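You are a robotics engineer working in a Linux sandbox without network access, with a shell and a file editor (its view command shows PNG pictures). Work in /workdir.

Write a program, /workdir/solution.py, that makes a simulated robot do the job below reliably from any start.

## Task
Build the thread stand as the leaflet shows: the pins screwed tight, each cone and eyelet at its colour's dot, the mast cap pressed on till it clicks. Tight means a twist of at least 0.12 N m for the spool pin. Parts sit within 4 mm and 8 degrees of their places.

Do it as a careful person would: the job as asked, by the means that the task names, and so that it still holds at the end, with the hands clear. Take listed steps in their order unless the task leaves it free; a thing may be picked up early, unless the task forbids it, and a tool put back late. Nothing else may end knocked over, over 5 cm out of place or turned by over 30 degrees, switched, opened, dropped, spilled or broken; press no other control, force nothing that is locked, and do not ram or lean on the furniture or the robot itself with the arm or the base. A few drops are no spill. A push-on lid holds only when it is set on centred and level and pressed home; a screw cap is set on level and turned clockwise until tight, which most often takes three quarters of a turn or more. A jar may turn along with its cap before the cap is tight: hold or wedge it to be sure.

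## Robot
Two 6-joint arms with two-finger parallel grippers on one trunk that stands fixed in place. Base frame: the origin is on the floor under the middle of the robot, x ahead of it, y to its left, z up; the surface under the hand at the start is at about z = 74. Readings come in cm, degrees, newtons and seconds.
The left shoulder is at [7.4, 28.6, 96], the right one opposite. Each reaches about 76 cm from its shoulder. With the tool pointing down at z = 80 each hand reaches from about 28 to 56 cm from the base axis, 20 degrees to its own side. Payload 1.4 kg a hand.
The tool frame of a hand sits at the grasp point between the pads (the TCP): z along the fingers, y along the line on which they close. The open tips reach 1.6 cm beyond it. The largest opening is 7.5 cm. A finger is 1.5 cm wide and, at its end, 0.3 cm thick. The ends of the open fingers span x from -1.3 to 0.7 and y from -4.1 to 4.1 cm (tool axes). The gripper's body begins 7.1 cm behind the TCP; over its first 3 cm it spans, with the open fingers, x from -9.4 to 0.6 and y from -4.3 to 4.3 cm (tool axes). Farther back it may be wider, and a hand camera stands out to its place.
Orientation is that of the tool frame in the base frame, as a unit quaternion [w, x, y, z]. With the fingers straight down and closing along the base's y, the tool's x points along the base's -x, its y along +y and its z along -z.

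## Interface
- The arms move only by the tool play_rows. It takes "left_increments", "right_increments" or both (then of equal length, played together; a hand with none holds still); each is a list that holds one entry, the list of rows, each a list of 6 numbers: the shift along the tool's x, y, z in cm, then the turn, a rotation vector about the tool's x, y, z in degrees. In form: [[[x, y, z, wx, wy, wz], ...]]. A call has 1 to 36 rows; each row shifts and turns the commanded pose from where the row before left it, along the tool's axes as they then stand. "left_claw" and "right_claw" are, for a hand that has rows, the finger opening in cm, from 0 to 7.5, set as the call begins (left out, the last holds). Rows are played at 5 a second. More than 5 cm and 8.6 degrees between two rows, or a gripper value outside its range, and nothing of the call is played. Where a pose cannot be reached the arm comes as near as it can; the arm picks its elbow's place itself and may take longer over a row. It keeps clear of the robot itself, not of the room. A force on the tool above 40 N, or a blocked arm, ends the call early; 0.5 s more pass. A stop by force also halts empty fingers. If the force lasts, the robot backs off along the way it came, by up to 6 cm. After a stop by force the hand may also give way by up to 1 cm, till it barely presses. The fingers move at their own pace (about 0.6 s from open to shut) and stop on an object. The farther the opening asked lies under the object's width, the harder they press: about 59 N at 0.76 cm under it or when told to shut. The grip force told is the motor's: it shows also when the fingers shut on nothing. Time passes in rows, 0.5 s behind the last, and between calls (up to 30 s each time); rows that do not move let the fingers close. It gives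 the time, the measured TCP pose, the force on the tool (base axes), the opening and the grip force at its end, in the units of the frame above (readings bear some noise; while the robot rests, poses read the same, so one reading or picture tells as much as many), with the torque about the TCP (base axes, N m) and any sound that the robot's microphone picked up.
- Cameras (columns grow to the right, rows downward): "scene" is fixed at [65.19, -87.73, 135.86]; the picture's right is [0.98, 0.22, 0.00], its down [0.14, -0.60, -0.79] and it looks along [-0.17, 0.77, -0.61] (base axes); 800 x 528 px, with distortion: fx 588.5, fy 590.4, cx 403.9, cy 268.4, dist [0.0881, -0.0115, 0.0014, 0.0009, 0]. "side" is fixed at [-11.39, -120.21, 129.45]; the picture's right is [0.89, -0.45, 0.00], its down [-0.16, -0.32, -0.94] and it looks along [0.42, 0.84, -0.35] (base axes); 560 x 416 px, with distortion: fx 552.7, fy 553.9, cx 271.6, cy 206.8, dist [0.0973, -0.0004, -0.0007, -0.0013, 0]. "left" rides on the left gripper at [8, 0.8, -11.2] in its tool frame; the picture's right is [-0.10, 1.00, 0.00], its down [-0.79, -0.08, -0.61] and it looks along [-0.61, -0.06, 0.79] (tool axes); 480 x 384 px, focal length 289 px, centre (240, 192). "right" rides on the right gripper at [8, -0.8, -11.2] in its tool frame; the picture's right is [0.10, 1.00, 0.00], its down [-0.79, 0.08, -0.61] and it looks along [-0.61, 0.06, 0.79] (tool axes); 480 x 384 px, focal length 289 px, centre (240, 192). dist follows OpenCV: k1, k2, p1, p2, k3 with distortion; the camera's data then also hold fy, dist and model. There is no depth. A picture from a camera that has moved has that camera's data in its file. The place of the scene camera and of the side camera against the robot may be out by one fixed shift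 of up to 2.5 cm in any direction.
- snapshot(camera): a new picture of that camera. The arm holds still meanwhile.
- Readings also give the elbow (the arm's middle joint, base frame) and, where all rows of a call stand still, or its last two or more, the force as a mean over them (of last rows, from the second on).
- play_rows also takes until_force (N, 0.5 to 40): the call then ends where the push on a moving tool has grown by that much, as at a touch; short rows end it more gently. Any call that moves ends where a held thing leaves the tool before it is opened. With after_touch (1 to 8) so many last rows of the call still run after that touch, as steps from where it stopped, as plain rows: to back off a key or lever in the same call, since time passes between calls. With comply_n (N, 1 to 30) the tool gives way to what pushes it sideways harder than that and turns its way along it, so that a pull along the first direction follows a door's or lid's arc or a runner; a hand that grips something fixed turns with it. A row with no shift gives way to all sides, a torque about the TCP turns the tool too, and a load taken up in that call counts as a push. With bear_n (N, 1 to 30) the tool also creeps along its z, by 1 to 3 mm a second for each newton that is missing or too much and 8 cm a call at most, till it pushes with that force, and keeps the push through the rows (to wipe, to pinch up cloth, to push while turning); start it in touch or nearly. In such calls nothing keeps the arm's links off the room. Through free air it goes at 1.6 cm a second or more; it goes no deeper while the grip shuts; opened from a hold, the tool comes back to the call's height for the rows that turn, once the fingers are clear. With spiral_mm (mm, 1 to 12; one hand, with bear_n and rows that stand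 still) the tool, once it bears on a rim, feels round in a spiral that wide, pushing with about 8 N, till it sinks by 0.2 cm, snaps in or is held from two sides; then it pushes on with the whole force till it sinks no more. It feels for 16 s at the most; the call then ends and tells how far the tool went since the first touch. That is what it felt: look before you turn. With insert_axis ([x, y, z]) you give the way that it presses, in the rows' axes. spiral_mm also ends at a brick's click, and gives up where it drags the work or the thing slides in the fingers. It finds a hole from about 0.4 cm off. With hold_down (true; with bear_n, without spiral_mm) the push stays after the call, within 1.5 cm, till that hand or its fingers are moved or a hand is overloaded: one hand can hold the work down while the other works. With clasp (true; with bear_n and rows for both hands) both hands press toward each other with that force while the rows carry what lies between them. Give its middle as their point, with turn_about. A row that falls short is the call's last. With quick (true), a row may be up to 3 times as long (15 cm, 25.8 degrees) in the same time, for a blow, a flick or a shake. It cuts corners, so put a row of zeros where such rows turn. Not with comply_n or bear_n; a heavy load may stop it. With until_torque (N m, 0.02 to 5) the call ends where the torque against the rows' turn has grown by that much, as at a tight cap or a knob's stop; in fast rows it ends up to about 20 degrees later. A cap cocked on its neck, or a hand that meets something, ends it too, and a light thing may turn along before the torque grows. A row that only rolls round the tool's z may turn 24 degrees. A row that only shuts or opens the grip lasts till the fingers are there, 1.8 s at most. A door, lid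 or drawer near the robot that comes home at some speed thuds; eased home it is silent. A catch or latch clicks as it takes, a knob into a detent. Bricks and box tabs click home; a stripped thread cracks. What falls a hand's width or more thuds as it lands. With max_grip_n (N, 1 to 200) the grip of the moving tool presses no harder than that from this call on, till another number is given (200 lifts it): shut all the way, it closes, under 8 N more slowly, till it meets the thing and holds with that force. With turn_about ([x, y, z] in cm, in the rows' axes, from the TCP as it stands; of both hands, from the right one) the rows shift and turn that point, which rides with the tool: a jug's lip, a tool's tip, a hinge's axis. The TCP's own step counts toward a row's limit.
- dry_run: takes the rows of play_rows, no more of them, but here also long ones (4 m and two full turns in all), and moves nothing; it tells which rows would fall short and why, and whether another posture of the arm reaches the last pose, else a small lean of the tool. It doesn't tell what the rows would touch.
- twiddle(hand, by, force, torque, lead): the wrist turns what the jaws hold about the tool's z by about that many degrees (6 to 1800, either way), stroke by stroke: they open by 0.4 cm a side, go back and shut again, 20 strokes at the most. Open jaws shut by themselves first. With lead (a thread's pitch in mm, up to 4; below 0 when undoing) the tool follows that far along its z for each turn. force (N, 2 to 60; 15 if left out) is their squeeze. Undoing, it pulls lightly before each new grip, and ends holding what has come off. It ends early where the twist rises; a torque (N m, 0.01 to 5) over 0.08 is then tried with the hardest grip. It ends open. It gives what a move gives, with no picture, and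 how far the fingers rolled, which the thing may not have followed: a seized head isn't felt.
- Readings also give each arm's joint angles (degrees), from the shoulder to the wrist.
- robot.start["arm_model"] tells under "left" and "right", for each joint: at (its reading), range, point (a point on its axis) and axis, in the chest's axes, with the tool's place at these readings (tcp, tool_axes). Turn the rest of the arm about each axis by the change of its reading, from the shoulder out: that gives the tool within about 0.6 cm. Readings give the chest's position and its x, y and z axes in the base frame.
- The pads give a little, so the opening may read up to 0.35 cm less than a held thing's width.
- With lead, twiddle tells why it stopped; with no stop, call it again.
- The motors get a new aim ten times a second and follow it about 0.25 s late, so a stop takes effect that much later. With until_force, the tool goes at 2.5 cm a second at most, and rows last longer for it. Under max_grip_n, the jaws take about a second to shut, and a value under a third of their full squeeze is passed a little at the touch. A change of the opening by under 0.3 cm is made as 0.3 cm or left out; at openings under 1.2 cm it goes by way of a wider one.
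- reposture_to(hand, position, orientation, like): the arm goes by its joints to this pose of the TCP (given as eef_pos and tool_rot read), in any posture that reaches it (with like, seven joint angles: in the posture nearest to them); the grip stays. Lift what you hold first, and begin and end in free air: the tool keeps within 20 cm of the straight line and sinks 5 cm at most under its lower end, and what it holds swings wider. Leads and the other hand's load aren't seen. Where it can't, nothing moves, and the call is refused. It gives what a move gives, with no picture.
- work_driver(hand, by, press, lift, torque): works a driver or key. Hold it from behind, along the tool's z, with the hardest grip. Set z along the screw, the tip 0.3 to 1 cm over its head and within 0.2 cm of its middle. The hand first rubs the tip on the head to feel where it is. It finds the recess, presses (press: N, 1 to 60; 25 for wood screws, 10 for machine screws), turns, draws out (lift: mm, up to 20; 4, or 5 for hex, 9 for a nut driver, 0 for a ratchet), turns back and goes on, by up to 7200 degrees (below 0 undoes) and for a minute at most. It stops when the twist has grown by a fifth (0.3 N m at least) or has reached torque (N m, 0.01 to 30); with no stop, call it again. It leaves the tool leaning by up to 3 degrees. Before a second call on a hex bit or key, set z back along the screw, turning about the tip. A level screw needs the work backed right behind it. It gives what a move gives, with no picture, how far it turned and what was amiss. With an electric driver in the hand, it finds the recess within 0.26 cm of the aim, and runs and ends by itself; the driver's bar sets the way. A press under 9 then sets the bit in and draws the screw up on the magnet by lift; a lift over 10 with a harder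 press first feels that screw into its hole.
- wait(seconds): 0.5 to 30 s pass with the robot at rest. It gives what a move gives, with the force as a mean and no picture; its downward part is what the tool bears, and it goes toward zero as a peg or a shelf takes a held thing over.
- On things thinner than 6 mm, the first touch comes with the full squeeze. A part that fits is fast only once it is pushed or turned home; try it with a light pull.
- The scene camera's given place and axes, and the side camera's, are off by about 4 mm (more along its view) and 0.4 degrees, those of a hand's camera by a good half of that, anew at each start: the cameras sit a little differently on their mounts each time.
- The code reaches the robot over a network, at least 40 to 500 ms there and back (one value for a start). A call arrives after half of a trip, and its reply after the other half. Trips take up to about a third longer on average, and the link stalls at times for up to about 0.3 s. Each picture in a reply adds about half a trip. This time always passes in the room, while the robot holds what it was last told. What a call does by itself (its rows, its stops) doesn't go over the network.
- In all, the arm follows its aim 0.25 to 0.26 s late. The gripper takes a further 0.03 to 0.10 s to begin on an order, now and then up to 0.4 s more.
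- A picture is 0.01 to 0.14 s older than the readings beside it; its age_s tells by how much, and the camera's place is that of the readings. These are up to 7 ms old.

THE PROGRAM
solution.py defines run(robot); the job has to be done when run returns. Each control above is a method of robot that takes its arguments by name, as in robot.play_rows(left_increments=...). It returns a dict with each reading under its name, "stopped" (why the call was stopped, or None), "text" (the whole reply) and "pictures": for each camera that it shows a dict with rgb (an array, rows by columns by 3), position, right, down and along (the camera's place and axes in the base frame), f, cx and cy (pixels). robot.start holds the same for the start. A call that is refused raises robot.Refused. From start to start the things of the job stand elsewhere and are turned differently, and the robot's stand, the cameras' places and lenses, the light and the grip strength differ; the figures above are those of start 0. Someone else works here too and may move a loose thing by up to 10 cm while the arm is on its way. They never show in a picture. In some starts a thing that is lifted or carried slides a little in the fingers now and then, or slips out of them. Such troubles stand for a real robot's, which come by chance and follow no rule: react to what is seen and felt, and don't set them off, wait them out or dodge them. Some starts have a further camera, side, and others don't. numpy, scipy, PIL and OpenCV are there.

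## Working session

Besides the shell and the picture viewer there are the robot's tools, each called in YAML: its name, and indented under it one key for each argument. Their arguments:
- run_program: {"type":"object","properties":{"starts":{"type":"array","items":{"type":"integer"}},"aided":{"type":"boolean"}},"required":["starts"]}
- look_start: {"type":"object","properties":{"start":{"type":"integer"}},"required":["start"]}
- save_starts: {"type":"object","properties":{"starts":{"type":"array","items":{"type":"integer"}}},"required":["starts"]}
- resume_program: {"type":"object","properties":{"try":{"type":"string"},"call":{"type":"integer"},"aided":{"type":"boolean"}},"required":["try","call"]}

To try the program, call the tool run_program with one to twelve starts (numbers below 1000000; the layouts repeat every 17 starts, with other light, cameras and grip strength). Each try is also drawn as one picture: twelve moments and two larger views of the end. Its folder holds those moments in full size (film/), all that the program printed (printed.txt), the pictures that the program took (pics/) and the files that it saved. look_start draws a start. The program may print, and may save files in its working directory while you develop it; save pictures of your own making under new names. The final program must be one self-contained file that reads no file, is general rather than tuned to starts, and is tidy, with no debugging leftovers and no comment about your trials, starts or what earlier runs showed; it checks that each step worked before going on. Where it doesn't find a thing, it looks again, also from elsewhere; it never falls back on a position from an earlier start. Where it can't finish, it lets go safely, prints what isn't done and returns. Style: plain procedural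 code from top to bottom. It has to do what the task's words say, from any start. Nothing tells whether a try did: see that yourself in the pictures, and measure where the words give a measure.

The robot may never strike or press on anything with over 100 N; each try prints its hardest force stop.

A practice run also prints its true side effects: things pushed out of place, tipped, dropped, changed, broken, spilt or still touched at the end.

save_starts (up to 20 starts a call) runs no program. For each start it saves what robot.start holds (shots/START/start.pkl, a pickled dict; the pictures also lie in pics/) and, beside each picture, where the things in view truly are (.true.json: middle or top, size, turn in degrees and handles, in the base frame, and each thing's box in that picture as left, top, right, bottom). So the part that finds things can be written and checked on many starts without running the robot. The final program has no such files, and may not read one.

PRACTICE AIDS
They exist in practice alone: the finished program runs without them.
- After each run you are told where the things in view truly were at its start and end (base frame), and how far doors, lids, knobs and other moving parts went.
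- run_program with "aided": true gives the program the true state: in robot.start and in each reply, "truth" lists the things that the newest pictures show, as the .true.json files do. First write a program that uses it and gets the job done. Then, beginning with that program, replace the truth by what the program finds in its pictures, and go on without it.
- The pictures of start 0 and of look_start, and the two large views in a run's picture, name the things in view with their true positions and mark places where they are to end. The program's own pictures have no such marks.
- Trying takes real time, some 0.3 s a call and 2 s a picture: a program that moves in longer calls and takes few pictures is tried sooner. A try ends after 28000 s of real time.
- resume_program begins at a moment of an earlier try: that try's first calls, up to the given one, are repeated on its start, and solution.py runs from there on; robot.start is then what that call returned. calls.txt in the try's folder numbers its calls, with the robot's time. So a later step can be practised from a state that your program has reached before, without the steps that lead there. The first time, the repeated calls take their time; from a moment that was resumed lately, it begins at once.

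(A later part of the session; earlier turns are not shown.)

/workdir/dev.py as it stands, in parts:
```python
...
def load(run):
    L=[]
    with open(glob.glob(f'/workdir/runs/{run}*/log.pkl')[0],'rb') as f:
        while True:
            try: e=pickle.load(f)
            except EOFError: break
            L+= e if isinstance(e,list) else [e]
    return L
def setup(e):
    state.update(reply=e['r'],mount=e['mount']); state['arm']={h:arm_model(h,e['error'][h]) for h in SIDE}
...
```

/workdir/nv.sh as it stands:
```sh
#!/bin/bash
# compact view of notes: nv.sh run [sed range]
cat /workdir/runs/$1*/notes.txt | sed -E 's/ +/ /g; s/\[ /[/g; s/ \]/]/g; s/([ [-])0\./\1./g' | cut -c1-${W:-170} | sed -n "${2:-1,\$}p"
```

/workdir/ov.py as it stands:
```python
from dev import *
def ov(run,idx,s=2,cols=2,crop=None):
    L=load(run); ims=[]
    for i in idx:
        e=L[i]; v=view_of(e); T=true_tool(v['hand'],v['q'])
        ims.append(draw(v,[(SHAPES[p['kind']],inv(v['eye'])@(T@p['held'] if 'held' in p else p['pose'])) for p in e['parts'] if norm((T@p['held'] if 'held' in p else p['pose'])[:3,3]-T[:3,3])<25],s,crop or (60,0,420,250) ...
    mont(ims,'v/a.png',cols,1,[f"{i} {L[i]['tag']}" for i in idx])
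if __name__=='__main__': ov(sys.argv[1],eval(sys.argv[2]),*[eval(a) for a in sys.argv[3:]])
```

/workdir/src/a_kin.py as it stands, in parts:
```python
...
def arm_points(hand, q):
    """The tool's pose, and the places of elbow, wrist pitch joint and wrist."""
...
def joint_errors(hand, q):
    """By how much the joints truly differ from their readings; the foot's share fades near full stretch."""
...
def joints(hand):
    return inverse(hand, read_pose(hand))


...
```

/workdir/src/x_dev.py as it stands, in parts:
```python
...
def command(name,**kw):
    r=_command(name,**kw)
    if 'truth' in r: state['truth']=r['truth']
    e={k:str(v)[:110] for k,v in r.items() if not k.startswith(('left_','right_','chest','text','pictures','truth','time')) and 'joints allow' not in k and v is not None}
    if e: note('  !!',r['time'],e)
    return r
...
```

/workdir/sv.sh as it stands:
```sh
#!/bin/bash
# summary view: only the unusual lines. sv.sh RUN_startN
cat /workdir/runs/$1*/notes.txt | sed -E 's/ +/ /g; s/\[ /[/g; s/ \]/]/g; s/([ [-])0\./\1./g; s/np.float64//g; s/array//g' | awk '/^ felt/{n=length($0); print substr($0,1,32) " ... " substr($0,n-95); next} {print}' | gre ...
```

```bash
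cd /workdir && for s in 35 37; do G='^ sits|^DONE' ./sv.sh 033_start$s | paste - - | awk '{$1="";print}' | sed -E 's/ real=[0-9]+//' | cut -c1-130; done; G='^(spot|stand|aside|pull|DROP| !!| lifted| pulled|move)' ./sv.sh 033_start37 | cut -c1-110
```

```text
 [.2 .03 .06 .26] .85 [. . .06] .84 DONE pin t=473.6 (([-.02, .04, .12]), 169.0, 0)
 [-.12 .14 .02 .02] .79 [. .03 .03] .82 DONE pin t=841.4 (([-.05, .04, .12]), -89.0, 0)
 [.21 .11 .04 -.19] .85 [.01 -.01 .05] .80 DONE pin t=1257.1 (([-.18, .04, .12]), 123.0, 0)
 [.22 .15 .04 -.21] .81 [. . .05] .80 DONE pin t=1553.2 (([-.2 , .04, .12]), 63.0, 0)
 [.12 .15 .04 -.37] .77 [-.04 .01 .08] .52 DONE holder t=1586.0 (([-.18, .14, .01]), -30.0, 0)
 [.21 .17 .08 -.25] .70 [-.04 -.02 .1] .57 DONE holder t=1618.3 (([-.1 , .04, .01]), -45.0, 0)
 [.02 .32 .07 -.32] .69 [-.06 . .06] .65 DONE holder t=1656.1 (([-.12, .04, .01]), -12.0, 0)
 [.09 -.08 .09 .31] .62 [-.07 .01 .08] .59 DONE holder t=1746.8 (([.08, .04, .01]), 75.0, 0)
 [.17 -.02 .02 .14] .61 [.01 .09 .02] .80 DONE cone t=1789.0 (([.06, .16, .]), 14.0, 0)
 [.24 -.03 .02 -.01] .63 [.03 .05 .02] .84 DONE cone t=1824.3 (([.07, .2 , .]), -89.0, 0)
 [.19 -.13 .09 .01] .67 [.05 -.03 .01] .87 DONE cone t=1858.8 (([.25, .12, .]), 131.0, 0)
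 [-.03 -.05 .05 -.22] .73 [.02 .01 .02] .79 DONE cone t=1893.5 (([.08, .14, .]), -44.0, 0)
 [.19 .02 .02 .25] .70 [-. -.06 -.06] .87 DONE tube t=1965.2 (([.09, .03, -.05]), -73.0, 0)
 [.18 .08 .04 .37] .68 [.02 -.05 .02] .88 DONE extension t=1996.5 (([.09, .03, .]), -72.0, 0)
 [.16 .12 .05 .5] .65 [-.02 -.01 .03] .60 DONE guide t=2055.6 (([.49, .23, .]), 107.0, 0)
 [.15 .11 .07 .5] .64 [. -.01 -.02] .91 DONE cap t=2088.9 None
 base t=229.3 (([-.09, -.05, .]), -81.0, 0) DONE base t=320.2 real=335 (([.04, -.15, .]), -81.0, 0)
 [.12 .05 -.06 -.18] .94 [. .01 .03] .78 DONE pin t=796.4 (([-.12, -.18, .12]), -99.0, 0)
 [-.08 -.04 -.02 .32] .88 [. -.01 .05] .62 DONE pin t=1058.7 (([-.05, -.17, .12]), 126.0, 0)
 [-.09 -.09 -.05 .2] .87 [. . .05] .67 DONE pin t=1317.2 (([-.08, -.17, .12]), 130.0, 0)
 [-.09 -.12 -.06 .13] .86 [. -. .03] .77 DONE pin t=1594.7 (([-.02, -.17, .12]), 171.0, 0)
 [.16 -.05 -.01 -.28] .82 [-.09 .03 .04] .62 DONE holder t=1636.8 (([-.22, -.18, .01]), 151.0, 0)
 [-.08 -.12 -.04 .14] .72 [-.05 -. .07] .40 DONE holder t=1676.0 (([-.15, -.17, .01]), -112.0, 0)
 [.15 -.07 .05 .03] .75 [-.06 -.01 .02] .61 DONE holder t=1724.3 (([-.08, -.17, .01]), -113.0, 0)
 [-.1 -.12 -.02 .13] .59 [-.05 .02 .04] .48 DONE holder t=1789.3 (([-.02, -.17, .01]), -82.0, 0)
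 [-.12 -.12 -.03 .26] .60 [.03 -.05 -.02] .66 DONE cone t=1824.3 (([.02, -.27, .]), -79.0, 0)
 [-.09 -.13 .04 .2] .58 [.05 .07 -.03] .74 DONE cone t=1862.2 (([-.12, -.08, .]), -54.0, 0)
 [-.08 -.15 -.02 .27] .64 [.02 .01 -.02] .76 DONE cone t=1900.2 (([-.05, -.17, .]), 74.0, 0)
 [.2 -.06 -.03 -.06] .70 [.05 -.01 -.04] .78 DONE cone t=1971.6 (([-.02, -.17, .]), 90.0, 0)
 [.13 -.13 -.09 .01] .67 [. .03 -.01] .91 DONE tube t=2006.0 (([-.1 , -.12, -.05]), -81.0, 0)
 [-.07 -.12 . .2] .71 [.01 .05 .08] .71 DONE extension t=2040.0 (([-.1 , -.12, .]), -80.0, 0)
 [-.01 -.11 .01 .03] .71 [-.03 -.01 .02] .61 DONE guide t=2075.4 (([-.5 , -.22, .]), -81.0, 0)
 [-.06 -.14 -. .06] .70 [-. .01 -.01] 1.00 DONE cap t=2119.7 None
pull 14.39 right 3.25 [-5.11 -4.78 -.] ['cone', 'cone'] 11.03
aside cone 5.02 [61.91 -26.95 79.5] [48.5 -45. 74.]
pull 12.39 right 3.25 [-5.11 -4.78 -.] ['cone'] 11.03
aside cone 7.55 [70.78 -26.35 79.5] [39.5 -45. 74.]
pull 10.39 right 3.25 [-5.11 -4.78 -.] [] 11.03
 lifted [-.89 -.26 .59] F=[-7 -5 -10] M=[.21, -.13, .01] w=3.3 g=57
 pulled [-5.91 -4.37 1.32] F=[11 8 -12] M=[-.5, -.12, -.25] w=3.3 g=57
stand [([-.02, .33, -.05, -.14, .09, -.18], .85), ([-.0, .26, -.06, -.13, .0, -.15], .81)]
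pull 3.21 right 3.25 [-4.78 -4.27 -.] ['cone', 'pin'] 3.91
aside cone 6.23 [50.45 -17.18 79.5] [57.5 31.5 74.]
pull 1.21 right 3.25 [-4.78 -4.27 -.] ['pin'] 3.91
aside pin 7.81 [49.1 11.89 74.78] [56.83 19.03 75.25]
pull -.79 right 3.25 [-4.78 -4.27 -.] [] 3.91
 lifted [-.84 -.33 .72] F=[11 6 -14] M=[-.03, -.16, -.08] w=3.3 g=57
 pulled [-5.48 -4.26 1.2] F=[15 8 -17] M=[-.36, -.16, .0] w=3.3 g=57
stand [([.13, .17, -.05, -.12, -.1, .35], .94), ([-.14, .09, -.03, -.29, .25, .68], .95)]
move 17.64 False [40. 23. 75.] [40. -9. 74.] 52
spot pin [([51.9, 18.8, 74.8], -.1, .13), ([40.4, 22.1, 74.8], -.1, .12), ([44.9, 20.6, 74.8], -.1, .09)]
spot pin [([40.3, 23.1, 74.8], -.1, .19), ([32.9, 63.2, 74.8], -.1, .0), ([34.8, -69.1, 74.8], -.1, .0)]
move 17.35 False [40. 23. 75.] [40. -9. 74.] 52
move 5.37 True [40. -9. 78.] [52. . 76.] 20
spot pin [([47.6, -15.1, 74.8], -.1, .18), ([44.1, -13.0, 74.8], -.1, .14), ([49.0, 1.1, 74.8], -.1, .13)]
move 15.71 False [48. -15. 75.] [40. 22. 74.] 52
move 5.10 True [40. 22. 78.] [52. . 76.] 20
spot pin [([36.9, 19.6, 74.8], -.1, .22), ([33.1, 21.5, 74.8], -.1, .03), ([28.1, 28.9, 74.8], -.1, .0)]
move 12.41 False [37. 20. 75.] [48. 9. 74.] 66
 !! 500.80 {'the left forearm leant on something, up to 9 N': ''}
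 !! 501.60 {'the left forearm leant on something, up to 18 N': ''}
 !! 502.40 {'the left forearm leant on something, up to 21 N': ''}
 !! 503.20 {'the left forearm leant on something, up to 22 N': ''}
 !! 504.70 {'stopped': 'stopped in row 3 (left hand): the arm was blocked (forearm on something outside); the 
 !! 506.30 {'the left forearm leant on something, up to 12 N': '', 'hardest press of base, trunk or arm so far
DROPPED pin [34.73 15.51 75.4] F=[2 -2 9] M=[-.05, -.4, .04] w=0.0 g=9
 !! 507.70 {'the left forearm leant on something, up to 12 N': '', 'hardest press of base, trunk or arm so far
 !! 509.30 {'the left forearm leant on something, up to 11 N': '', 'hardest press of base, trunk or arm so far
 !! 512.90 {'hardest press of base, trunk or arm so far': '35 N', 'stops so far': '1'}
 !! 515.30 {'hardest press of base, trunk or arm so far': '35 N', 'stops so far': '1'}
spot pin [([37.0, 19.1, 74.8], -.1, .32), ([34.4, 17.1, 77.9], 1.0, .12), ([37.3, 15.0, 74.8], -.1, .07)]
move 12.42 False [37. 19. 75.] [48. 9. 74.] 66
 !! 521.50 {'hardest press of base, trunk or arm so far': '35 N', 'stops so far': '1'}
 !! 522.80 {'the left forearm leant on something, up to 5 N': '', 'hardest press of base, trunk or arm so far'
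 !! 523.60 {'the left forearm leant on something, up to 12 N': '', 'hardest press of base, trunk or arm so far
 !! 524.40 {'the left forearm leant on something, up to 16 N': '', 'hardest press of base, trunk or arm so far
 !! 525.20 {'the left forearm leant on something, up to 19 N': '', 'hardest press of base, trunk or arm so far
 !! 526.40 {'the left forearm leant on something, up to 19 N': '', 'hardest press of base, trunk or arm so far
 !! 528.50 {'hardest press of base, trunk or arm so far': '35 N', 'stops so far': '1'}
 !! 529.90 {'hardest press of base, trunk or arm so far': '35 N', 'stops so far': '1'}
 !! 537.00 {'hardest press of base, trunk or arm so far': '35 N', 'stops so far': '1'}
 !! 538.40 {'hardest press of base, trunk or arm so far': '35 N', 'stops so far': '1'}
 !! 539.80 {'hardest press of base, trunk or arm so far': '35 N', 'stops so far': '1'}
 !! 540.60 {'hardest press of base, trunk or arm so far': '35 N', 'stops so far': '1'}
 !! 541.80 {'hardest press of base, trunk or arm so far': '35 N', 'stops so far': '1'}
 !! 543.20 {'hardest press of base, trunk or arm so far': '35 N', 'stops so far': '1'}
move 5.13 True [48. 9. 78.] [52. . 76.] 20
 !! 547.30 {'hardest press of base, trunk or arm so far': '35 N', 'stops so far': '1'}
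 !! 549.30 {'hardest press of base, trunk or arm so far': '35 N', 'stops so far': '1'}
 !! 550.10 {'hardest press of base, trunk or arm so far': '35 N', 'stops so far': '1'}
 !! 550.90 {'hardest press of base, trunk or arm so far': '35 N', 'stops so far': '1'}
 !! 551.70 {'hardest press of base, trunk or arm so far': '35 N', 'stops so far': '1'}
 !! 552.90 {'hardest press of base, trunk or arm so far': '35 N', 'stops so far': '1'}
 !! 554.70 {'hardest press of base, trunk or arm so far': '35 N', 'stops so far': '1'}
 !! 556.10 {'hardest press of base, trunk or arm so far': '35 N', 'stops so far': '1'}
 !! 559.30 {'hardest press of base, trunk or arm so far': '35 N', 'stops so far': '1'}
 !! 561.20 {'hardest press of base, trunk or arm so far': '35 N', 'stops so far': '1'}
 !! 562.00 {'hardest press of base, trunk or arm so far': '35 N', 'stops so far': '1'}
 !! 562.80 {'hardest press of base, trunk or arm so far': '35 N', 'stops so far': '1'}
 !! 564.00 {'hardest press of base, trunk or arm so far': '35 N', 'stops so far': '1'}
 !! 567.30 {'hardest press of base, trunk or arm so far': '35 N', 'stops so far': '1'}
 !! 568.90 {'hardest press of base, trunk or arm so far': '35 N', 'stops so far': '1'}
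 !! 570.30 {'hardest press of base, trunk or arm so far': '35 N', 'stops so far': '1'}
 !! 571.50 {'hardest press of base, trunk or arm so far': '35 N', 'stops so far': '1'}
 !! 574.00 {'hardest press of base, trunk or arm so far': '35 N', 'stops so far': '1'}
 !! 574.80 {'hardest press of base, trunk or arm so far': '35 N', 'stops so far': '1'}
 !! 575.60 {'hardest press of base, trunk or arm so far': '35 N', 'stops so far': '1'}
 !! 576.40 {'hardest press of base, trunk or arm so far': '35 N', 'stops so far': '1'}
 !! 578.00 {'hardest press of base, trunk or arm so far': '35 N', 'stops so far': '1'}
 !! 580.00 {'hardest press of base, trunk or arm so far': '35 N', 'stops so far': '1'}
 !! 582.00 {'hardest press of base, trunk or arm so far': '35 N', 'stops so far': '1'}
 !! 584.30 {'hardest press of base, trunk or arm so far': '35 N', 'stops so far': '1'}
 !! 585.50 {'hardest press of base, trunk or arm so far': '35 N', 'stops so far': '1'}
 !! 588.10 {'hardest press of base, trunk or arm so far': '35 N', 'stops so far': '1'}
 !! 588.90 {'hardest press of base, trunk or arm so far': '35 N', 'stops so far': '1'}
 !! 590.50 {'hardest press of base, trunk or arm so far': '35 N', 'stops so far': '1'}
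 !! 592.60 {'hardest press of base, trunk or arm so far': '35 N', 'stops so far': '1'}
 !! 594.60 {'hardest press of base, trunk or arm so far': '35 N', 'stops so far': '1'}
 !! 596.60 {'hardest press of base, trunk or arm so far': '35 N', 'stops so far': '1'}
 !! 597.80 {'hardest press of base, trunk or arm so far': '35 N', 'stops so far': '1'}
 !! 600.30 {'hardest press of base, trunk or arm so far': '35 N', 'stops so far': '1'}
 !! 601.10 {'hardest press of base, trunk or arm so far': '35 N', 'stops so far': '1'}
 !! 601.90 {'hardest press of base, trunk or arm so far': '35 N', 'stops so far': '1'}
 !! 602.70 {'hardest press of base, trunk or arm so far': '35 N', 'stops so far': '1'}
 !! 604.30 {'hardest press of base, trunk or arm so far': '35 N', 'stops so far': '1'}
 !! 606.20 {'hardest press of base, trunk or arm so far': '35 N', 'stops so far': '1'}
 !! 608.20 {'hardest press of base, trunk or arm so far': '35 N', 'stops so far': '1'}
 !! 610.20 {'hardest press of base, trunk or arm so far': '35 N', 'stops so far': '1'}
 !! 611.40 {'hardest press of base, trunk or arm so far': '35 N', 'stops so far': '1'}
 !! 614.00 {'hardest press of base, trunk or arm so far': '35 N', 'stops so far': '1'}
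 !! 614.90 {'hardest press of base, trunk or arm so far': '35 N', 'stops so far': '1'}
 !! 615.70 {'hardest press of base, trunk or arm so far': '35 N', 'stops so far': '1'}
 !! 616.50 {'hardest press of base, trunk or arm so far': '35 N', 'stops so far': '1'}
 !! 618.30 {'hardest press of base, trunk or arm so far': '35 N', 'stops so far': '1'}
 !! 620.60 {'hardest press of base, trunk or arm so far': '35 N', 'stops so far': '1'}
 !! 622.60 {'hardest press of base, trunk or arm so far': '35 N', 'stops so far': '1'}
 !! 624.60 {'hardest press of base, trunk or arm so far': '35 N', 'stops so far': '1'}
 !! 625.80 {'hardest press of base, trunk or arm so far': '35 N', 'stops so far': '1'}
 !! 628.40 {'hardest press of base, trunk or arm so far': '35 N', 'stops so far': '1'}
 !! 629.20 {'hardest press of base, trunk or arm so far': '35 N', 'stops so far': '1'}
 !! 630.10 {'hardest press of base, trunk or arm so far': '35 N', 'stops so far': '1'}
 !! 631.70 {'hardest press of base, trunk or arm so far': '35 N', 'stops so far': '1'}
 !! 633.80 {'hardest press of base, trunk or arm so far': '35 N', 'stops so far': '1'}
 !! 635.80 {'hardest press of base, trunk or arm so far': '35 N', 'stops so far': '1'}
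 !! 637.80 {'hardest press of base, trunk or arm so far': '35 N', 'stops so far': '1'}
 !! 639.00 {'hardest press of base, trunk or arm so far': '35 N', 'stops so far': '1'}
 !! 641.40 {'hardest press of base, trunk or arm so far': '35 N', 'stops so far': '1'}
 !! 642.20 {'hardest press of base, trunk or arm so far': '35 N', 'stops so far': '1'}
 !! 643.80 {'hardest press of base, trunk or arm so far': '35 N', 'stops so far': '1'}
 !! 645.80 {'hardest press of base, trunk or arm so far': '35 N', 'stops so far': '1'}
 !! 647.80 {'hardest press of base, trunk or arm so far': '35 N', 'stops so far': '1'}
 !! 649.80 {'hardest press of base, trunk or arm so far': '35 N', 'stops so far': '1'}
 !! 651.00 {'hardest press of base, trunk or arm so far': '35 N', 'stops so far': '1'}
 !! 653.40 {'hardest press of base, trunk or arm so far': '35 N', 'stops so far': '1'}
 !! 654.40 {'hardest press of base, trunk or arm so far': '35 N', 'stops so far': '1'}
 !! 655.10 {'hardest press of base, trunk or arm so far': '35 N', 'stops so far': '1'}
 !! 656.00 {'hardest press of base, trunk or arm so far': '35 N', 'stops so far': '1'}
 !! 657.80 {'hardest press of base, trunk or arm so far': '35 N', 'stops so far': '1'}
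 !! 659.70 {'hardest press of base, trunk or arm so far': '35 N', 'stops so far': '1'}
 !! 661.80 {'hardest press of base, trunk or arm so far': '35 N', 'stops so far': '1'}
 !! 663.80 {'hardest press of base, trunk or arm so far': '35 N', 'stops so far': '1'}
 !! 665.00 {'hardest press of base, trunk or arm so far': '35 N', 'stops so far': '1'}
 !! 667.40 {'hardest press of base, trunk or arm so far': '35 N', 'stops so far': '1'}
 !! 668.30 {'hardest press of base, trunk or arm so far': '35 N', 'stops so far': '1'}
 !! 669.10 {'hardest press of base, trunk or arm so far': '35 N', 'stops so far': '1'}
 !! 669.90 {'hardest press of base, trunk or arm so far': '35 N', 'stops so far': '1'}
 !! 671.70 {'hardest press of base, trunk or arm so far': '35 N', 'stops so far': '1'}
 !! 673.70 {'hardest press of base, trunk or arm so far': '35 N', 'stops so far': '1'}
 !! 675.70 {'hardest press of base, trunk or arm so far': '35 N', 'stops so far': '1'}
 !! 677.70 {'hardest press of base, trunk or arm so far': '35 N', 'stops so far': '1'}
 !! 678.90 {'hardest press of base, trunk or arm so far': '35 N', 'stops so far': '1'}
 !! 681.30 {'hardest press of base, trunk or arm so far': '35 N', 'stops so far': '1'}
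 !! 682.10 {'hardest press of base, trunk or arm so far': '35 N', 'stops so far': '1'}
 !! 683.90 {'hardest press of base, trunk or arm so far': '35 N', 'stops so far': '1'}
 !! 685.90 {'hardest press of base, trunk or arm so far': '35 N', 'stops so far': '1'}
 !! 687.90 {'hardest press of base, trunk or arm so far': '35 N', 'stops so far': '1'}
 !! 689.90 {'hardest press of base, trunk or arm so far': '35 N', 'stops so far': '1'}
< truncated lines 178-799 >
... {'hardest press of base, trunk or arm so far': '35 N', 'stops so far': '1'}
 !! 1815.20 {'hardest press of base, trunk or arm so far': '35 N', 'stops so far': '1'}
 !! 1816.00 {'hardest press of base, trunk or arm so far': '35 N', 'stops so far': '1'}
 !! 1817.20 {'hardest press of base, trunk or arm so far': '35 N', 'stops so far': '1'}
 !! 1818.80 {'hardest press of base, trunk or arm so far': '35 N', 'stops so far': '1'}
 !! 1824.30 {'hardest press of base, trunk or arm so far': '35 N', 'stops so far': '1'}
move .54 True [40. -45. 80.] [52. . 77.] 45
 !! 1829.60 {'hardest press of base, trunk or arm so far': '35 N', 'stops so far': '1'}
 !! 1831.20 {'hardest press of base, trunk or arm so far': '35 N', 'stops so far': '1'}
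 !! 1832.00 {'hardest press of base, trunk or arm so far': '35 N', 'stops so far': '1'}
 !! 1832.80 {'hardest press of base, trunk or arm so far': '35 N', 'stops so far': '1'}
 !! 1834.00 {'hardest press of base, trunk or arm so far': '35 N', 'stops so far': '1'}
 !! 1836.20 {'hardest press of base, trunk or arm so far': '35 N', 'stops so far': '1'}
 !! 1837.50 {'hardest press of base, trunk or arm so far': '35 N', 'stops so far': '1'}
 !! 1843.40 {'hardest press of base, trunk or arm so far': '35 N', 'stops so far': '1'}
 !! 1845.50 {'hardest press of base, trunk or arm so far': '35 N', 'stops so far': '1'}
 !! 1846.30 {'hardest press of base, trunk or arm so far': '35 N', 'stops so far': '1'}
 !! 1847.20 {'hardest press of base, trunk or arm so far': '35 N', 'stops so far': '1'}
 !! 1847.90 {'hardest press of base, trunk or arm so far': '35 N', 'stops so far': '1'}
 !! 1850.60 {'hardest press of base, trunk or arm so far': '35 N', 'stops so far': '1'}
 !! 1853.10 {'hardest press of base, trunk or arm so far': '35 N', 'stops so far': '1'}
 !! 1853.90 {'hardest press of base, trunk or arm so far': '35 N', 'stops so far': '1'}
 !! 1855.10 {'hardest press of base, trunk or arm so far': '35 N', 'stops so far': '1'}
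 !! 1856.70 {'hardest press of base, trunk or arm so far': '35 N', 'stops so far': '1'}
 !! 1862.20 {'hardest press of base, trunk or arm so far': '35 N', 'stops so far': '1'}
move 1.28 True [61. -44. 79.] [53. -8. 77.] 45
 !! 1868.20 {'hardest press of base, trunk or arm so far': '35 N', 'stops so far': '1'}
 !! 1869.90 {'hardest press of base, trunk or arm so far': '35 N', 'stops so far': '1'}
 !! 1870.70 {'hardest press of base, trunk or arm so far': '35 N', 'stops so far': '1'}
 !! 1871.50 {'hardest press of base, trunk or arm so far': '35 N', 'stops so far': '1'}
 !! 1872.70 {'hardest press of base, trunk or arm so far': '35 N', 'stops so far': '1'}
 !! 1874.70 {'hardest press of base, trunk or arm so far': '35 N', 'stops so far': '1'}
 !! 1875.90 {'hardest press of base, trunk or arm so far': '35 N', 'stops so far': '1'}
 !! 1881.30 {'hardest press of base, trunk or arm so far': '35 N', 'stops so far': '1'}
 !! 1883.70 {'hardest press of base, trunk or arm so far': '35 N', 'stops so far': '1'}
 !! 1884.50 {'hardest press of base, trunk or arm so far': '35 N', 'stops so far': '1'}
 !! 1885.30 {'hardest press of base, trunk or arm so far': '35 N', 'stops so far': '1'}
 !! 1886.10 {'hardest press of base, trunk or arm so far': '35 N', 'stops so far': '1'}
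 !! 1888.80 {'hardest press of base, trunk or arm so far': '35 N', 'stops so far': '1'}
 !! 1891.20 {'hardest press of base, trunk or arm so far': '35 N', 'stops so far': '1'}
 !! 1891.90 {'hardest press of base, trunk or arm so far': '35 N', 'stops so far': '1'}
 !! 1893.10 {'hardest press of base, trunk or arm so far': '35 N', 'stops so far': '1'}
 !! 1894.70 {'hardest press of base, trunk or arm so far': '35 N', 'stops so far': '1'}
 !! 1900.20 {'hardest press of base, trunk or arm so far': '35 N', 'stops so far': '1'}
move 6.48 False [58. 32. 80.] [53. 14. 74.] 45
 !! 1905.80 {'hardest press of base, trunk or arm so far': '35 N', 'stops so far': '1'}
 !! 1909.40 {'hardest press of base, trunk or arm so far': '35 N', 'stops so far': '1'}
 !! 1911.00 {'hardest press of base, trunk or arm so far': '35 N', 'stops so far': '1'}
 !! 1911.80 {'hardest press of base, trunk or arm so far': '35 N', 'stops so far': '1'}
 !! 1912.60 {'hardest press of base, trunk or arm so far': '35 N', 'stops so far': '1'}
 !! 1913.40 {'hardest press of base, trunk or arm so far': '35 N', 'stops so far': '1'}
 !! 1914.60 {'hardest press of base, trunk or arm so far': '35 N', 'stops so far': '1'}
 !! 1916.80 {'hardest press of base, trunk or arm so far': '35 N', 'stops so far': '1'}
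 !! 1918.20 {'hardest press of base, trunk or arm so far': '35 N', 'stops so far': '1'}
 !! 1922.20 {'hardest press of base, trunk or arm so far': '35 N', 'stops so far': '1'}
 !! 1923.60 {'hardest press of base, trunk or arm so far': '35 N', 'stops so far': '1'}
 !! 1925.00 {'hardest press of base, trunk or arm so far': '35 N', 'stops so far': '1'}
 !! 1925.80 {'hardest press of base, trunk or arm so far': '35 N', 'stops so far': '1'}
 !! 1927.00 {'hardest press of base, trunk or arm so far': '35 N', 'stops so far': '1'}
 !! 1928.60 {'hardest press of base, trunk or arm so far': '35 N', 'stops so far': '1'}
move 1.60 True [53. 14. 80.] [55. -24. 77.] 45
 !! 1933.40 {'hardest press of base, trunk or arm so far': '35 N', 'stops so far': '1'}
 !! 1940.90 {'hardest press of base, trunk or arm so far': '35 N', 'stops so far': '1'}
 !! 1942.50 {'hardest press of base, trunk or arm so far': '35 N', 'stops so far': '1'}
 !! 1943.50 {'hardest press of base, trunk or arm so far': '35 N', 'stops so far': '1'}
 !! 1944.30 {'hardest press of base, trunk or arm so far': '35 N', 'stops so far': '1'}
 !! 1945.10 {'hardest press of base, trunk or arm so far': '35 N', 'stops so far': '1'}
 !! 1946.30 {'hardest press of base, trunk or arm so far': '35 N', 'stops so far': '1'}
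 !! 1948.40 {'hardest press of base, trunk or arm so far': '35 N', 'stops so far': '1'}
 !! 1949.80 {'hardest press of base, trunk or arm so far': '35 N', 'stops so far': '1'}
 !! 1955.20 {'hardest press of base, trunk or arm so far': '35 N', 'stops so far': '1'}
 !! 1957.70 {'hardest press of base, trunk or arm so far': '35 N', 'stops so far': '1'}
 !! 1958.50 {'hardest press of base, trunk or arm so far': '35 N', 'stops so far': '1'}
 !! 1959.30 {'hardest press of base, trunk or arm so far': '35 N', 'stops so far': '1'}
 !! 1960.10 {'hardest press of base, trunk or arm so far': '35 N', 'stops so far': '1'}
 !! 1962.70 {'hardest press of base, trunk or arm so far': '35 N', 'stops so far': '1'}
 !! 1965.10 {'hardest press of base, trunk or arm so far': '35 N', 'stops so far': '1'}
 !! 1965.90 {'hardest press of base, trunk or arm so far': '35 N', 'stops so far': '1'}
 !! 1967.10 {'hardest press of base, trunk or arm so far': '35 N', 'stops so far': '1'}
 !! 1968.90 {'hardest press of base, trunk or arm so far': '35 N', 'stops so far': '1'}
 !! 1971.60 {'hardest press of base, trunk or arm so far': '35 N', 'stops so far': '1'}
move 5.15 True [38. -24. 81.] [59. -11. 76.] 45
 !! 1975.10 {'hardest press of base, trunk or arm so far': '35 N', 'stops so far': '1'}
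 !! 1976.60 {'hardest press of base, trunk or arm so far': '35 N', 'stops so far': '1'}
 !! 1977.40 {'hardest press of base, trunk or arm so far': '35 N', 'stops so far': '1'}
 !! 1978.60 {'hardest press of base, trunk or arm so far': '35 N', 'stops so far': '1'}
 !! 1980.00 {'hardest press of base, trunk or arm so far': '35 N', 'stops so far': '1'}
 !! 1981.20 {'hardest press of base, trunk or arm so far': '35 N', 'stops so far': '1'}
 !! 1986.00 {'hardest press of base, trunk or arm so far': '35 N', 'stops so far': '1'}
 !! 1988.60 {'hardest press of base, trunk or arm so far': '35 N', 'stops so far': '1'}
 !! 1989.40 {'hardest press of base, trunk or arm so far': '35 N', 'stops so far': '1'}
 !! 1990.20 {'hardest press of base, trunk or arm so far': '35 N', 'stops so far': '1'}
 !! 1991.60 {'hardest press of base, trunk or arm so far': '35 N', 'stops so far': '1'}
 !! 1992.80 {'hardest press of base, trunk or arm so far': '35 N', 'stops so far': '1'}
 !! 1995.50 {'hardest press of base, trunk or arm so far': '35 N', 'stops so far': '1'}
 !! 1996.30 {'hardest press of base, trunk or arm so far': '35 N', 'stops so far': '1'}
 !! 1997.70 {'hardest press of base, trunk or arm so far': '35 N', 'stops so far': '1'}
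 !! 1999.50 {'hardest press of base, trunk or arm so far': '35 N', 'stops so far': '1'}
 !! 2000.30 {'hardest press of base, trunk or arm so far': '35 N', 'stops so far': '1'}
 !! 2001.50 {'hardest press of base, trunk or arm so far': '35 N', 'stops so far': '1'}
 !! 2003.00 {'hardest press of base, trunk or arm so far': '35 N', 'stops so far': '1'}
 !! 2006.00 {'hardest press of base, trunk or arm so far': '35 N', 'stops so far': '1'}
move 3.00 True [39. -31. 81.] [59. -11. 86.] 45
 !! 2010.90 {'hardest press of base, trunk or arm so far': '35 N', 'stops so far': '1'}
 !! 2012.80 {'hardest press of base, trunk or arm so far': '35 N', 'stops so far': '1'}
 !! 2013.60 {'hardest press of base, trunk or arm so far': '35 N', 'stops so far': '1'}
 !! 2014.40 {'hardest press of base, trunk or arm so far': '35 N', 'stops so far': '1'}
 !! 2015.60 {'hardest press of base, trunk or arm so far': '35 N', 'stops so far': '1'}
 !! 2017.00 {'hardest press of base, trunk or arm so far': '35 N', 'stops so far': '1'}
 !! 2018.20 {'hardest press of base, trunk or arm so far': '35 N', 'stops so far': '1'}
 !! 2022.60 {'hardest press of base, trunk or arm so far': '35 N', 'stops so far': '1'}
 !! 2025.20 {'hardest press of base, trunk or arm so far': '35 N', 'stops so far': '1'}
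 !! 2027.90 {'hardest press of base, trunk or arm so far': '35 N', 'stops so far': '1'}
 !! 2028.70 {'hardest press of base, trunk or arm so far': '35 N', 'stops so far': '1'}
 !! 2029.50 {'hardest press of base, trunk or arm so far': '35 N', 'stops so far': '1'}
 !! 2030.30 {'hardest press of base, trunk or arm so far': '35 N', 'stops so far': '1'}
 !! 2031.80 {'hardest press of base, trunk or arm so far': '35 N', 'stops so far': '1'}
 !! 2033.40 {'hardest press of base, trunk or arm so far': '35 N', 'stops so far': '1'}
 !! 2034.20 {'hardest press of base, trunk or arm so far': '35 N', 'stops so far': '1'}
 !! 2035.40 {'hardest press of base, trunk or arm so far': '35 N', 'stops so far': '1'}
 !! 2037.20 {'hardest press of base, trunk or arm so far': '35 N', 'stops so far': '1'}
 !! 2040.00 {'hardest press of base, trunk or arm so far': '35 N', 'stops so far': '1'}
move 4.11 True [43. -1. 75.] [59. -11. 96.] 40
 !! 2048.90 {'hardest press of base, trunk or arm so far': '35 N', 'stops so far': '1'}
 !! 2050.30 {'hardest press of base, trunk or arm so far': '35 N', 'stops so far': '1'}
 !! 2051.10 {'hardest press of base, trunk or arm so far': '35 N', 'stops so far': '1'}
 !! 2052.00 {'hardest press of base, trunk or arm so far': '35 N', 'stops so far': '1'}
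 !! 2053.20 {'hardest press of base, trunk or arm so far': '35 N', 'stops so far': '1'}
 !! 2054.60 {'hardest press of base, trunk or arm so far': '35 N', 'stops so far': '1'}
 !! 2056.00 {'hardest press of base, trunk or arm so far': '35 N', 'stops so far': '1'}
 !! 2060.20 {'hardest press of base, trunk or arm so far': '35 N', 'stops so far': '1'}
 !! 2063.00 {'hardest press of base, trunk or arm so far': '35 N', 'stops so far': '1'}
 !! 2063.80 {'hardest press of base, trunk or arm so far': '35 N', 'stops so far': '1'}
 !! 2064.60 {'hardest press of base, trunk or arm so far': '35 N', 'stops so far': '1'}
 !! 2065.40 {'hardest press of base, trunk or arm so far': '35 N', 'stops so far': '1'}
 !! 2066.80 {'hardest press of base, trunk or arm so far': '35 N', 'stops so far': '1'}
 !! 2067.80 {'hardest press of base, trunk or arm so far': '35 N', 'stops so far': '1'}
 !! 2069.00 {'hardest press of base, trunk or arm so far': '35 N', 'stops so far': '1'}
 !! 2069.80 {'hardest press of base, trunk or arm so far': '35 N', 'stops so far': '1'}
 !! 2071.20 {'hardest press of base, trunk or arm so far': '35 N', 'stops so far': '1'}
 !! 2072.40 {'hardest press of base, trunk or arm so far': '35 N', 'stops so far': '1'}
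 !! 2075.40 {'hardest press of base, trunk or arm so far': '35 N', 'stops so far': '1'}
move 4.22 True [36. -18. 75.] [59. -11. 98.] 40
 !! 2083.20 {'hardest press of base, trunk or arm so far': '35 N', 'stops so far': '1'}
 !! 2084.30 {'hardest press of base, trunk or arm so far': '35 N', 'stops so far': '1'}
 !! 2085.10 {'hardest press of base, trunk or arm so far': '35 N', 'stops so far': '1'}
 !! 2085.90 {'hardest press of base, trunk or arm so far': '35 N', 'stops so far': '1'}
 !! 2086.70 {'hardest press of base, trunk or arm so far': '35 N', 'stops so far': '1'}
 !! 2087.90 {'hardest press of base, trunk or arm so far': '35 N', 'stops so far': '1'}
 !! 2089.20 {'hardest press of base, trunk or arm so far': '35 N', 'stops so far': '1'}
 !! 2090.60 {'hardest press of base, trunk or arm so far': '35 N', 'stops so far': '1'}
 !! 2095.70 {'hardest press of base, trunk or arm so far': '35 N', 'stops so far': '1'}
 !! 2098.90 {'hardest press of base, trunk or arm so far': '35 N', 'stops so far': '1'}
 !! 2099.70 {'hardest press of base, trunk or arm so far': '35 N', 'stops so far': '1'}
 !! 2100.50 {'hardest press of base, trunk or arm so far': '35 N', 'stops so far': '1'}
 !! 2101.90 {'hardest press of base, trunk or arm so far': '35 N', 'stops so far': '1'}
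 !! 2102.70 {'hardest press of base, trunk or arm so far': '35 N', 'stops so far': '1'}
 !! 2103.50 {'hardest press of base, trunk or arm so far': '35 N', 'stops so far': '1'}
 !! 2104.30 {'hardest press of base, trunk or arm so far': '35 N', 'stops so far': '1'}
 !! 2105.10 {'hardest press of base, trunk or arm so far': '35 N', 'stops so far': '1'}
 !! 2105.90 {'hardest press of base, trunk or arm so far': '35 N', 'stops so far': '1'}
 !! 2106.80 {'hardest press of base, trunk or arm so far': '35 N', 'stops so far': '1'}
 !! 2107.60 {'hardest press of base, trunk or arm so far': '35 N', 'stops so far': '1'}
 !! 2108.40 {'hardest press of base, trunk or arm so far': '35 N', 'stops so far': '1'}
 !! 2109.20 {'hardest press of base, trunk or arm so far': '35 N', 'stops so far': '1'}
 !! 2110.00 {'hardest press of base, trunk or arm so far': '35 N', 'stops so far': '1'}
 !! 2110.80 {'hardest press of base, trunk or arm so far': '35 N', 'stops so far': '1'}
 !! 2111.60 {'hardest press of base, trunk or arm so far': '35 N', 'stops so far': '1'}
 !! 2112.40 {'heard': 'snap', 'hardest press of base, trunk or arm so far': '35 N', 'stops so far': '1'}
 !! 2114.80 {'hardest press of base, trunk or arm so far': '35 N', 'stops so far': '1'}
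 !! 2116.00 {'hardest press of base, trunk or arm so far': '35 N', 'stops so far': '1'}
 !! 2117.40 {'hardest press of base, trunk or arm so far': '35 N', 'stops so far': '1'}
 !! 2119.70 {'hardest press of base, trunk or arm so far': '35 N', 'stops so far': '1'}
 !! 2125.80 {'hardest press of base, trunk or arm so far': '35 N', 'stops so far': '1'}
```

```bash
cd /workdir && for s in 35 37; do W=110 ./nv.sh 033_start$s | awk '/DONE pin/{n++} n>=4' | grep -E 'level|DONE|press|target|held' | sed -E 's/ M$//; s/ M=.*//; s/ t=.*//' | awk '/target/{print $1,$2,$3,$4,$5,$9; next} /held/{print "held",$6,$8; next} {print}' | tr '\n' ' ' | sed 's/DONE \([a-z]*\) /<\1>\n/g; s/  */ /g' | cut -c1-420 | grep -vE 'cone>$' ; done
```

```text
<pin>
held -.9 .70 target [-.27 .14 .03] .81 .78 level 5.60 [-.19 -. 5.58] 5.59 F=[10 1 0] level -.20 [-.14 .06 .09] .20 F=[-4 0 2] <holder>
held -.48 .72 target [-.23 .13 .02] .65 .76 level 5.60 [-.09 -.11 5.8] 5.88 F=[-1 -1 1] level -.20 [-.05 -.05 .08] .23 F=[0 0 1] <holder>
held -.31 .69 target [-.2 .22 .1] .61 .65 level 5.60 [-.03 .02 5.88] 5.95 F=[-3 2 0] level -.20 [.05 . .25] .40 F=[1 0 2] <holder>
held .39 .66 target [-.01 .15 .02] .70 1.00 level 5.60 [.06 -.12 5.46] 5.38 F=[-2 0 2] level -.20 [1.85 -1.29 3.29] 3.97 F=[-10 7 16 held 16.12 .35 target [-1.22 .2 -.07] .38 .63 held 8.44 .39 held -.62 .80 target [.08 .08 .07] .64 .78 level 5.60 [-.12 .16 5.63] 5.62 F=[-1 0 2] level -.20 [-.03 .21 -.07] -.03 F=[-7 4 6] <holder>
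held .37 .87 target [.04 .11 .04] .79 .87 level 1.90 [.52 .2 2.65] 2.85 F=[-5 -1 7] held .71 .89 target [.04 .22 .15] .79 .77 level 1.90 [.45 .14 2.55] 2.72 F=[-4 -2 3] held .32 .91 target [-.03 .33 .11] .79 .81 level 1.90 [.55 .19 2.61] 2.79 F=[3 0 6] held .52 .93 target [.01 .25 .1] .82 .76 level 1.90 [.52 .28 2.6] 2.77 F=[-1 -1 5] held .35 .92 target [.03 .14 .11] .82 .79 level 1.90 [.44 .09 2.61] 2.79 F=[0 1 3] h
held .27 .91 target [-.05 .17 .05] .76 .28 level 1.50 [.02 -.02 1.66] 1.72 F=[1 -1 1] level -.30 [.16 -.02 -.05] .01 F=[1 0 4] <extension>
held -.2 .76 held .94 .60 target [.02 .16 -.02] .65 .80 level 1.40 [-.05 -.18 1.26] 1.21 F=[8 3 2] level .60 [-.06 -.17 .51] .49 F=[-2 0 0] level -.30 [.42 -.04 .14] .27 F=[3 1 5] <guide>
held -.04 1.00 target [-.13 .19 .] .57 .71 level -.10 [.45 .09 .28] .39 F=[8 2 7] press [.31 .06 .41] F=[-7 -3 0] press [.44 .18 .42] F=[4 1 9] press [.38 .1 .43] F=[3 0 10] press [.36 .16 .41] F=[-6 -2 7] press [.33 -.02 .32] F=[2 0 15] <cap>
<pin>
 !! 1600.50 {'hardest press of base, trunk or arm so far': '35 N', 'stops so far': '1'} !! 1604.10 {'hardest press of base, trunk or arm so far': '35 N', 'stops so far': '1'} !! 1605.50 {'hardest press of base, trunk or arm so far': '35 N', 'stops so far': '1'} !! 1606.30 {'hardest press of base, trunk or arm so far': '35 N', 'stops so far': '1'} !! 1607.10 {'hardest press of base, trunk or arm so far': '35 N', 'stop
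 !! 1643.70 {'hardest press of base, trunk or arm so far': '35 N', 'stops so far': '1'} !! 1650.90 {'hardest press of base, trunk or arm so far': '35 N', 'stops so far': '1'} !! 1652.30 {'hardest press of base, trunk or arm so far': '35 N', 'stops so far': '1'} !! 1653.10 {'hardest press of base, trunk or arm so far': '35 N', 'stops so far': '1'} !! 1654.30 {'hardest press of base, trunk or arm so far': '35 N', 'stop
 !! 1681.10 {'hardest press of base, trunk or arm so far': '35 N', 'stops so far': '1'} !! 1686.20 {'hardest press of base, trunk or arm so far': '35 N', 'stops so far': '1'} !! 1687.60 {'hardest press of base, trunk or arm so far': '35 N', 'stops so far': '1'} !! 1688.50 {'hardest press of base, trunk or arm so far': '35 N', 'stops so far': '1'} !! 1689.70 {'hardest press of base, trunk or arm so far': '35 N', 'stop
 !! 1730.20 {'hardest press of base, trunk or arm so far': '35 N', 'stops so far': '1'} !! 1731.60 {'hardest press of base, trunk or arm so far': '35 N', 'stops so far': '1'} !! 1732.40 {'hardest press of base, trunk or arm so far': '35 N', 'stops so far': '1'} !! 1733.40 {'hardest press of base, trunk or arm so far': '35 N', 'stops so far': '1'} !! 1734.20 {'hardest press of base, trunk or arm so far': '35 N', 'stop
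 !! 1794.30 {'hardest press of base, trunk or arm so far': '35 N', 'stops so far': '1'} !! 1796.00 {'hardest press of base, trunk or arm so far': '35 N', 'stops so far': '1'} !! 1796.80 {'hardest press of base, trunk or arm so far': '35 N', 'stops so far': '1'} !! 1798.00 {'hardest press of base, trunk or arm so far': '35 N', 'stops so far': '1'} !! 1800.00 {'hardest press of base, trunk or arm so far': '35 N', 'stop
 !! 1829.60 {'hardest press of base, trunk or arm so far': '35 N', 'stops so far': '1'} !! 1831.20 {'hardest press of base, trunk or arm so far': '35 N', 'stops so far': '1'} !! 1832.00 {'hardest press of base, trunk or arm so far': '35 N', 'stops so far': '1'} !! 1832.80 {'hardest press of base, trunk or arm so far': '35 N', 'stops so far': '1'} !! 1834.00 {'hardest press of base, trunk or arm so far': '35 N', 'stop
 !! 1868.20 {'hardest press of base, trunk or arm so far': '35 N', 'stops so far': '1'} !! 1869.90 {'hardest press of base, trunk or arm so far': '35 N', 'stops so far': '1'} !! 1870.70 {'hardest press of base, trunk or arm so far': '35 N', 'stops so far': '1'} !! 1871.50 {'hardest press of base, trunk or arm so far': '35 N', 'stops so far': '1'} !! 1872.70 {'hardest press of base, trunk or arm so far': '35 N', 'stop
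 !! 1905.80 {'hardest press of base, trunk or arm so far': '35 N', 'stops so far': '1'} !! 1909.40 {'hardest press of base, trunk or arm so far': '35 N', 'stops so far': '1'} !! 1911.00 {'hardest press of base, trunk or arm so far': '35 N', 'stops so far': '1'} !! 1911.80 {'hardest press of base, trunk or arm so far': '35 N', 'stops so far': '1'} !! 1912.60 {'hardest press of base, trunk or arm so far': '35 N', 'stop
 !! 1975.10 {'hardest press of base, trunk or arm so far': '35 N', 'stops so far': '1'} !! 1976.60 {'hardest press of base, trunk or arm so far': '35 N', 'stops so far': '1'} !! 1977.40 {'hardest press of base, trunk or arm so far': '35 N', 'stops so far': '1'} !! 1978.60 {'hardest press of base, trunk or arm so far': '35 N', 'stops so far': '1'} !! 1980.00 {'hardest press of base, trunk or arm so far': '35 N', 'stop
 !! 2010.90 {'hardest press of base, trunk or arm so far': '35 N', 'stops so far': '1'} !! 2012.80 {'hardest press of base, trunk or arm so far': '35 N', 'stops so far': '1'} !! 2013.60 {'hardest press of base, trunk or arm so far': '35 N', 'stops so far': '1'} !! 2014.40 {'hardest press of base, trunk or arm so far': '35 N', 'stops so far': '1'} !! 2015.60 {'hardest press of base, trunk or arm so far': '35 N', 'stop
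 !! 2048.90 {'hardest press of base, trunk or arm so far': '35 N', 'stops so far': '1'} !! 2050.30 {'hardest press of base, trunk or arm so far': '35 N', 'stops so far': '1'} !! 2051.10 {'hardest press of base, trunk or arm so far': '35 N', 'stops so far': '1'} !! 2052.00 {'hardest press of base, trunk or arm so far': '35 N', 'stops so far': '1'} !! 2053.20 {'hardest press of base, trunk or arm so far': '35 N', 'stop
 !! 2083.20 {'hardest press of base, trunk or arm so far': '35 N', 'stops so far': '1'} !! 2084.30 {'hardest press of base, trunk or arm so far': '35 N', 'stops so far': '1'} !! 2085.10 {'hardest press of base, trunk or arm so far': '35 N', 'stops so far': '1'} !! 2085.90 {'hardest press of base, trunk or arm so far': '35 N', 'stops so far': '1'} !! 2086.70 {'hardest press of base, trunk or arm so far': '35 N', 'stop
 !! 2125.80 {'hardest press of base, trunk or arm so far': '35 N', 'stops so far': '1'} 
```

```bash
cd /workdir
sed -i "s/if not k.startswith(('left_','right_','chest'/if not k.startswith(('hardest','stops so','left_','right_','chest'/" src/x_dev.py
sed -i "/hardest press/{/leant\|stopped\|heard/!d}" runs/033_start37/notes.txt
python3 - <<'E'
from dev import *
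L=load('033_start37')
for i,e in enumerate(L):
    t=e['r']['time']
    if 490<t<545 and e['tag'] not in('watch',):
        setup(e); h=e['cam']; q=joints(h); T,el,be,wr=arm_points(h,q+joint_errors(h,q))
        print(i,e['tag'],t,h,'q',q.round(),'tcp',T[:3,3].round(1),'elbow',el.round(1),'bend',be.round(1),'wrist',wr.round(1))
E
W=130 ./nv.sh 033_start37 | awk '/move 17.64/{f=1} f{print} /move 5.13/{exit}' | grep -v '!!' | head -48
```

```text
77 reach_down 499.5 left q [  0.  48.  89.  62.  20. -45.] tcp [38.9 21.6 80.1] elbow [ 28.9  30.1 112.1] bend [50.5 30.2 99. ] wrist [47.6 30.2 92.2]
80 reach_down 521.5 left q [ -0.  48.  89.  62.  21. -47.] tcp [39.  20.9 80. ] elbow [ 28.9  29.8 112.1] bend [50.4 29.7 98.9] wrist [47.6 29.7 92.1]
81 look_in_hand 537.0 left q [-26.  23. 141. -53.   3.  -4.] tcp [47.5  9.4 83.9] elbow [ 18.4  24.3 119.7] bend [29.9 19.  97.9] wrist [36.  16.2 94.8]
move 17.64 False [40. 23. 75.] [40. -9. 74.] 52
 [48 reach_down t=329]
take pin right [-.11 .01 .15 .9 -.11] .25 .25
spot pin [([51.9, 18.8, 74.8], -.1, .13), ([40.4, 22.1, 74.8], -.1, .12), ([44.9, 20.6, 74.8], -.1, .09)]
spot pin [([40.3, 23.1, 74.8], -.1, .19), ([32.9, 63.2, 74.8], -.1, .0), ([34.8, -69.1, 74.8], -.1, .0)]
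move 17.35 False [40. 23. 75.] [40. -9. 74.] 52
 [67 reach_down t=402]
take pin right [-.15 -.01 .06 -.27 .03] .39 .19
 down [-.08 -.14 -.12] F=[-3 -5 5] M=[-.1, -.07, -.03] w=2.4 g=0
 [68 look_in_hand t=416]
 held [.06 .05 -.02 .11 -7.96 .68] .50
 set [.1 .04 -.18] F=[-1 -4 3] M=[.01, .04, -.06] w=0.51 g=36
move 5.37 True [40. -9. 78.] [52. . 76.] 20
 [69 reach_down t=435]
take pin left [-.02 -.07 . . -.] .03 .03
spot pin [([47.6, -15.1, 74.8], -.1, .18), ([44.1, -13.0, 74.8], -.1, .14), ([49.0, 1.1, 74.8], -.1, .13)]
move 15.71 False [48. -15. 75.] [40. 22. 74.] 52
 [72 reach_down t=463]
take pin left [.22 . .04 -.36 .04] .24 .07
 down [.07 -.11 .01] F=[-1 0 2] M=[.02, .05, .01] w=2.4 g=0
 [73 look_in_hand t=477]
 held [.06 .01 .04 .02 -8.23 .19] .21
 set [-.09 -.07 -.27] F=[-2 2 3] M=[-.02, .08, .0] w=0.48 g=35
move 5.10 True [40. 22. 78.] [52. . 76.] 20
 [74 reach_down t=489]
take pin left [. .08 . -. -.] .11 .00
spot pin [([36.9, 19.6, 74.8], -.1, .22), ([33.1, 21.5, 74.8], -.1, .03), ([28.1, 28.9, 74.8], -.1, .0)]
move 12.41 False [37. 20. 75.] [48. 9. 74.] 66
 [77 reach_down t=500]
take pin left [.19 -.03 -.22 -5.98 .73] .69 .35
 down [2.49 -.21 -.07] F=[0 -2 10] M=[.02, -.39, -.04] w=2.4 g=0
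DROPPED pin [34.73 15.51 75.4] F=[2 -2 9] M=[-.05, -.4, .04] w=0.0 g=9
spot pin [([37.0, 19.1, 74.8], -.1, .32), ([34.4, 17.1, 77.9], 1.0, .12), ([37.3, 15.0, 74.8], -.1, .07)]
move 12.42 False [37. 19. 75.] [48. 9. 74.] 66
 [80 reach_down t=522]
take pin left [. -.02 -.07 -3.44 .42] .50 .36
 down [-1.21 .04 -.1] F=[4 3 10] M=[.07, .02, .03] w=2.4 g=0
 [81 look_in_hand t=537]
 held [.09 .01 .08 .09 .33 -.29] .74
 set [-.06 -.13 -.03] F=[-3 1 5] M=[.06, .08, .04] w=0.51 g=35
move 5.13 True [48. 9. 78.] [52. . 76.] 20
```

```bash
cd /workdir && python3 ov.py 033_start37 "[48,67,68,72,73,77]" 1.15 3 && ls runs/033_start37/film | head -20
```

```text
00_0s.png
01_50s.png
02_101s.png
03_201s.png
04_320s.png
05_505s.png
06_776s.png
07_955s.png
08_1182s.png
09_1455s.png
10_1794s.png
11_2126s.png
```

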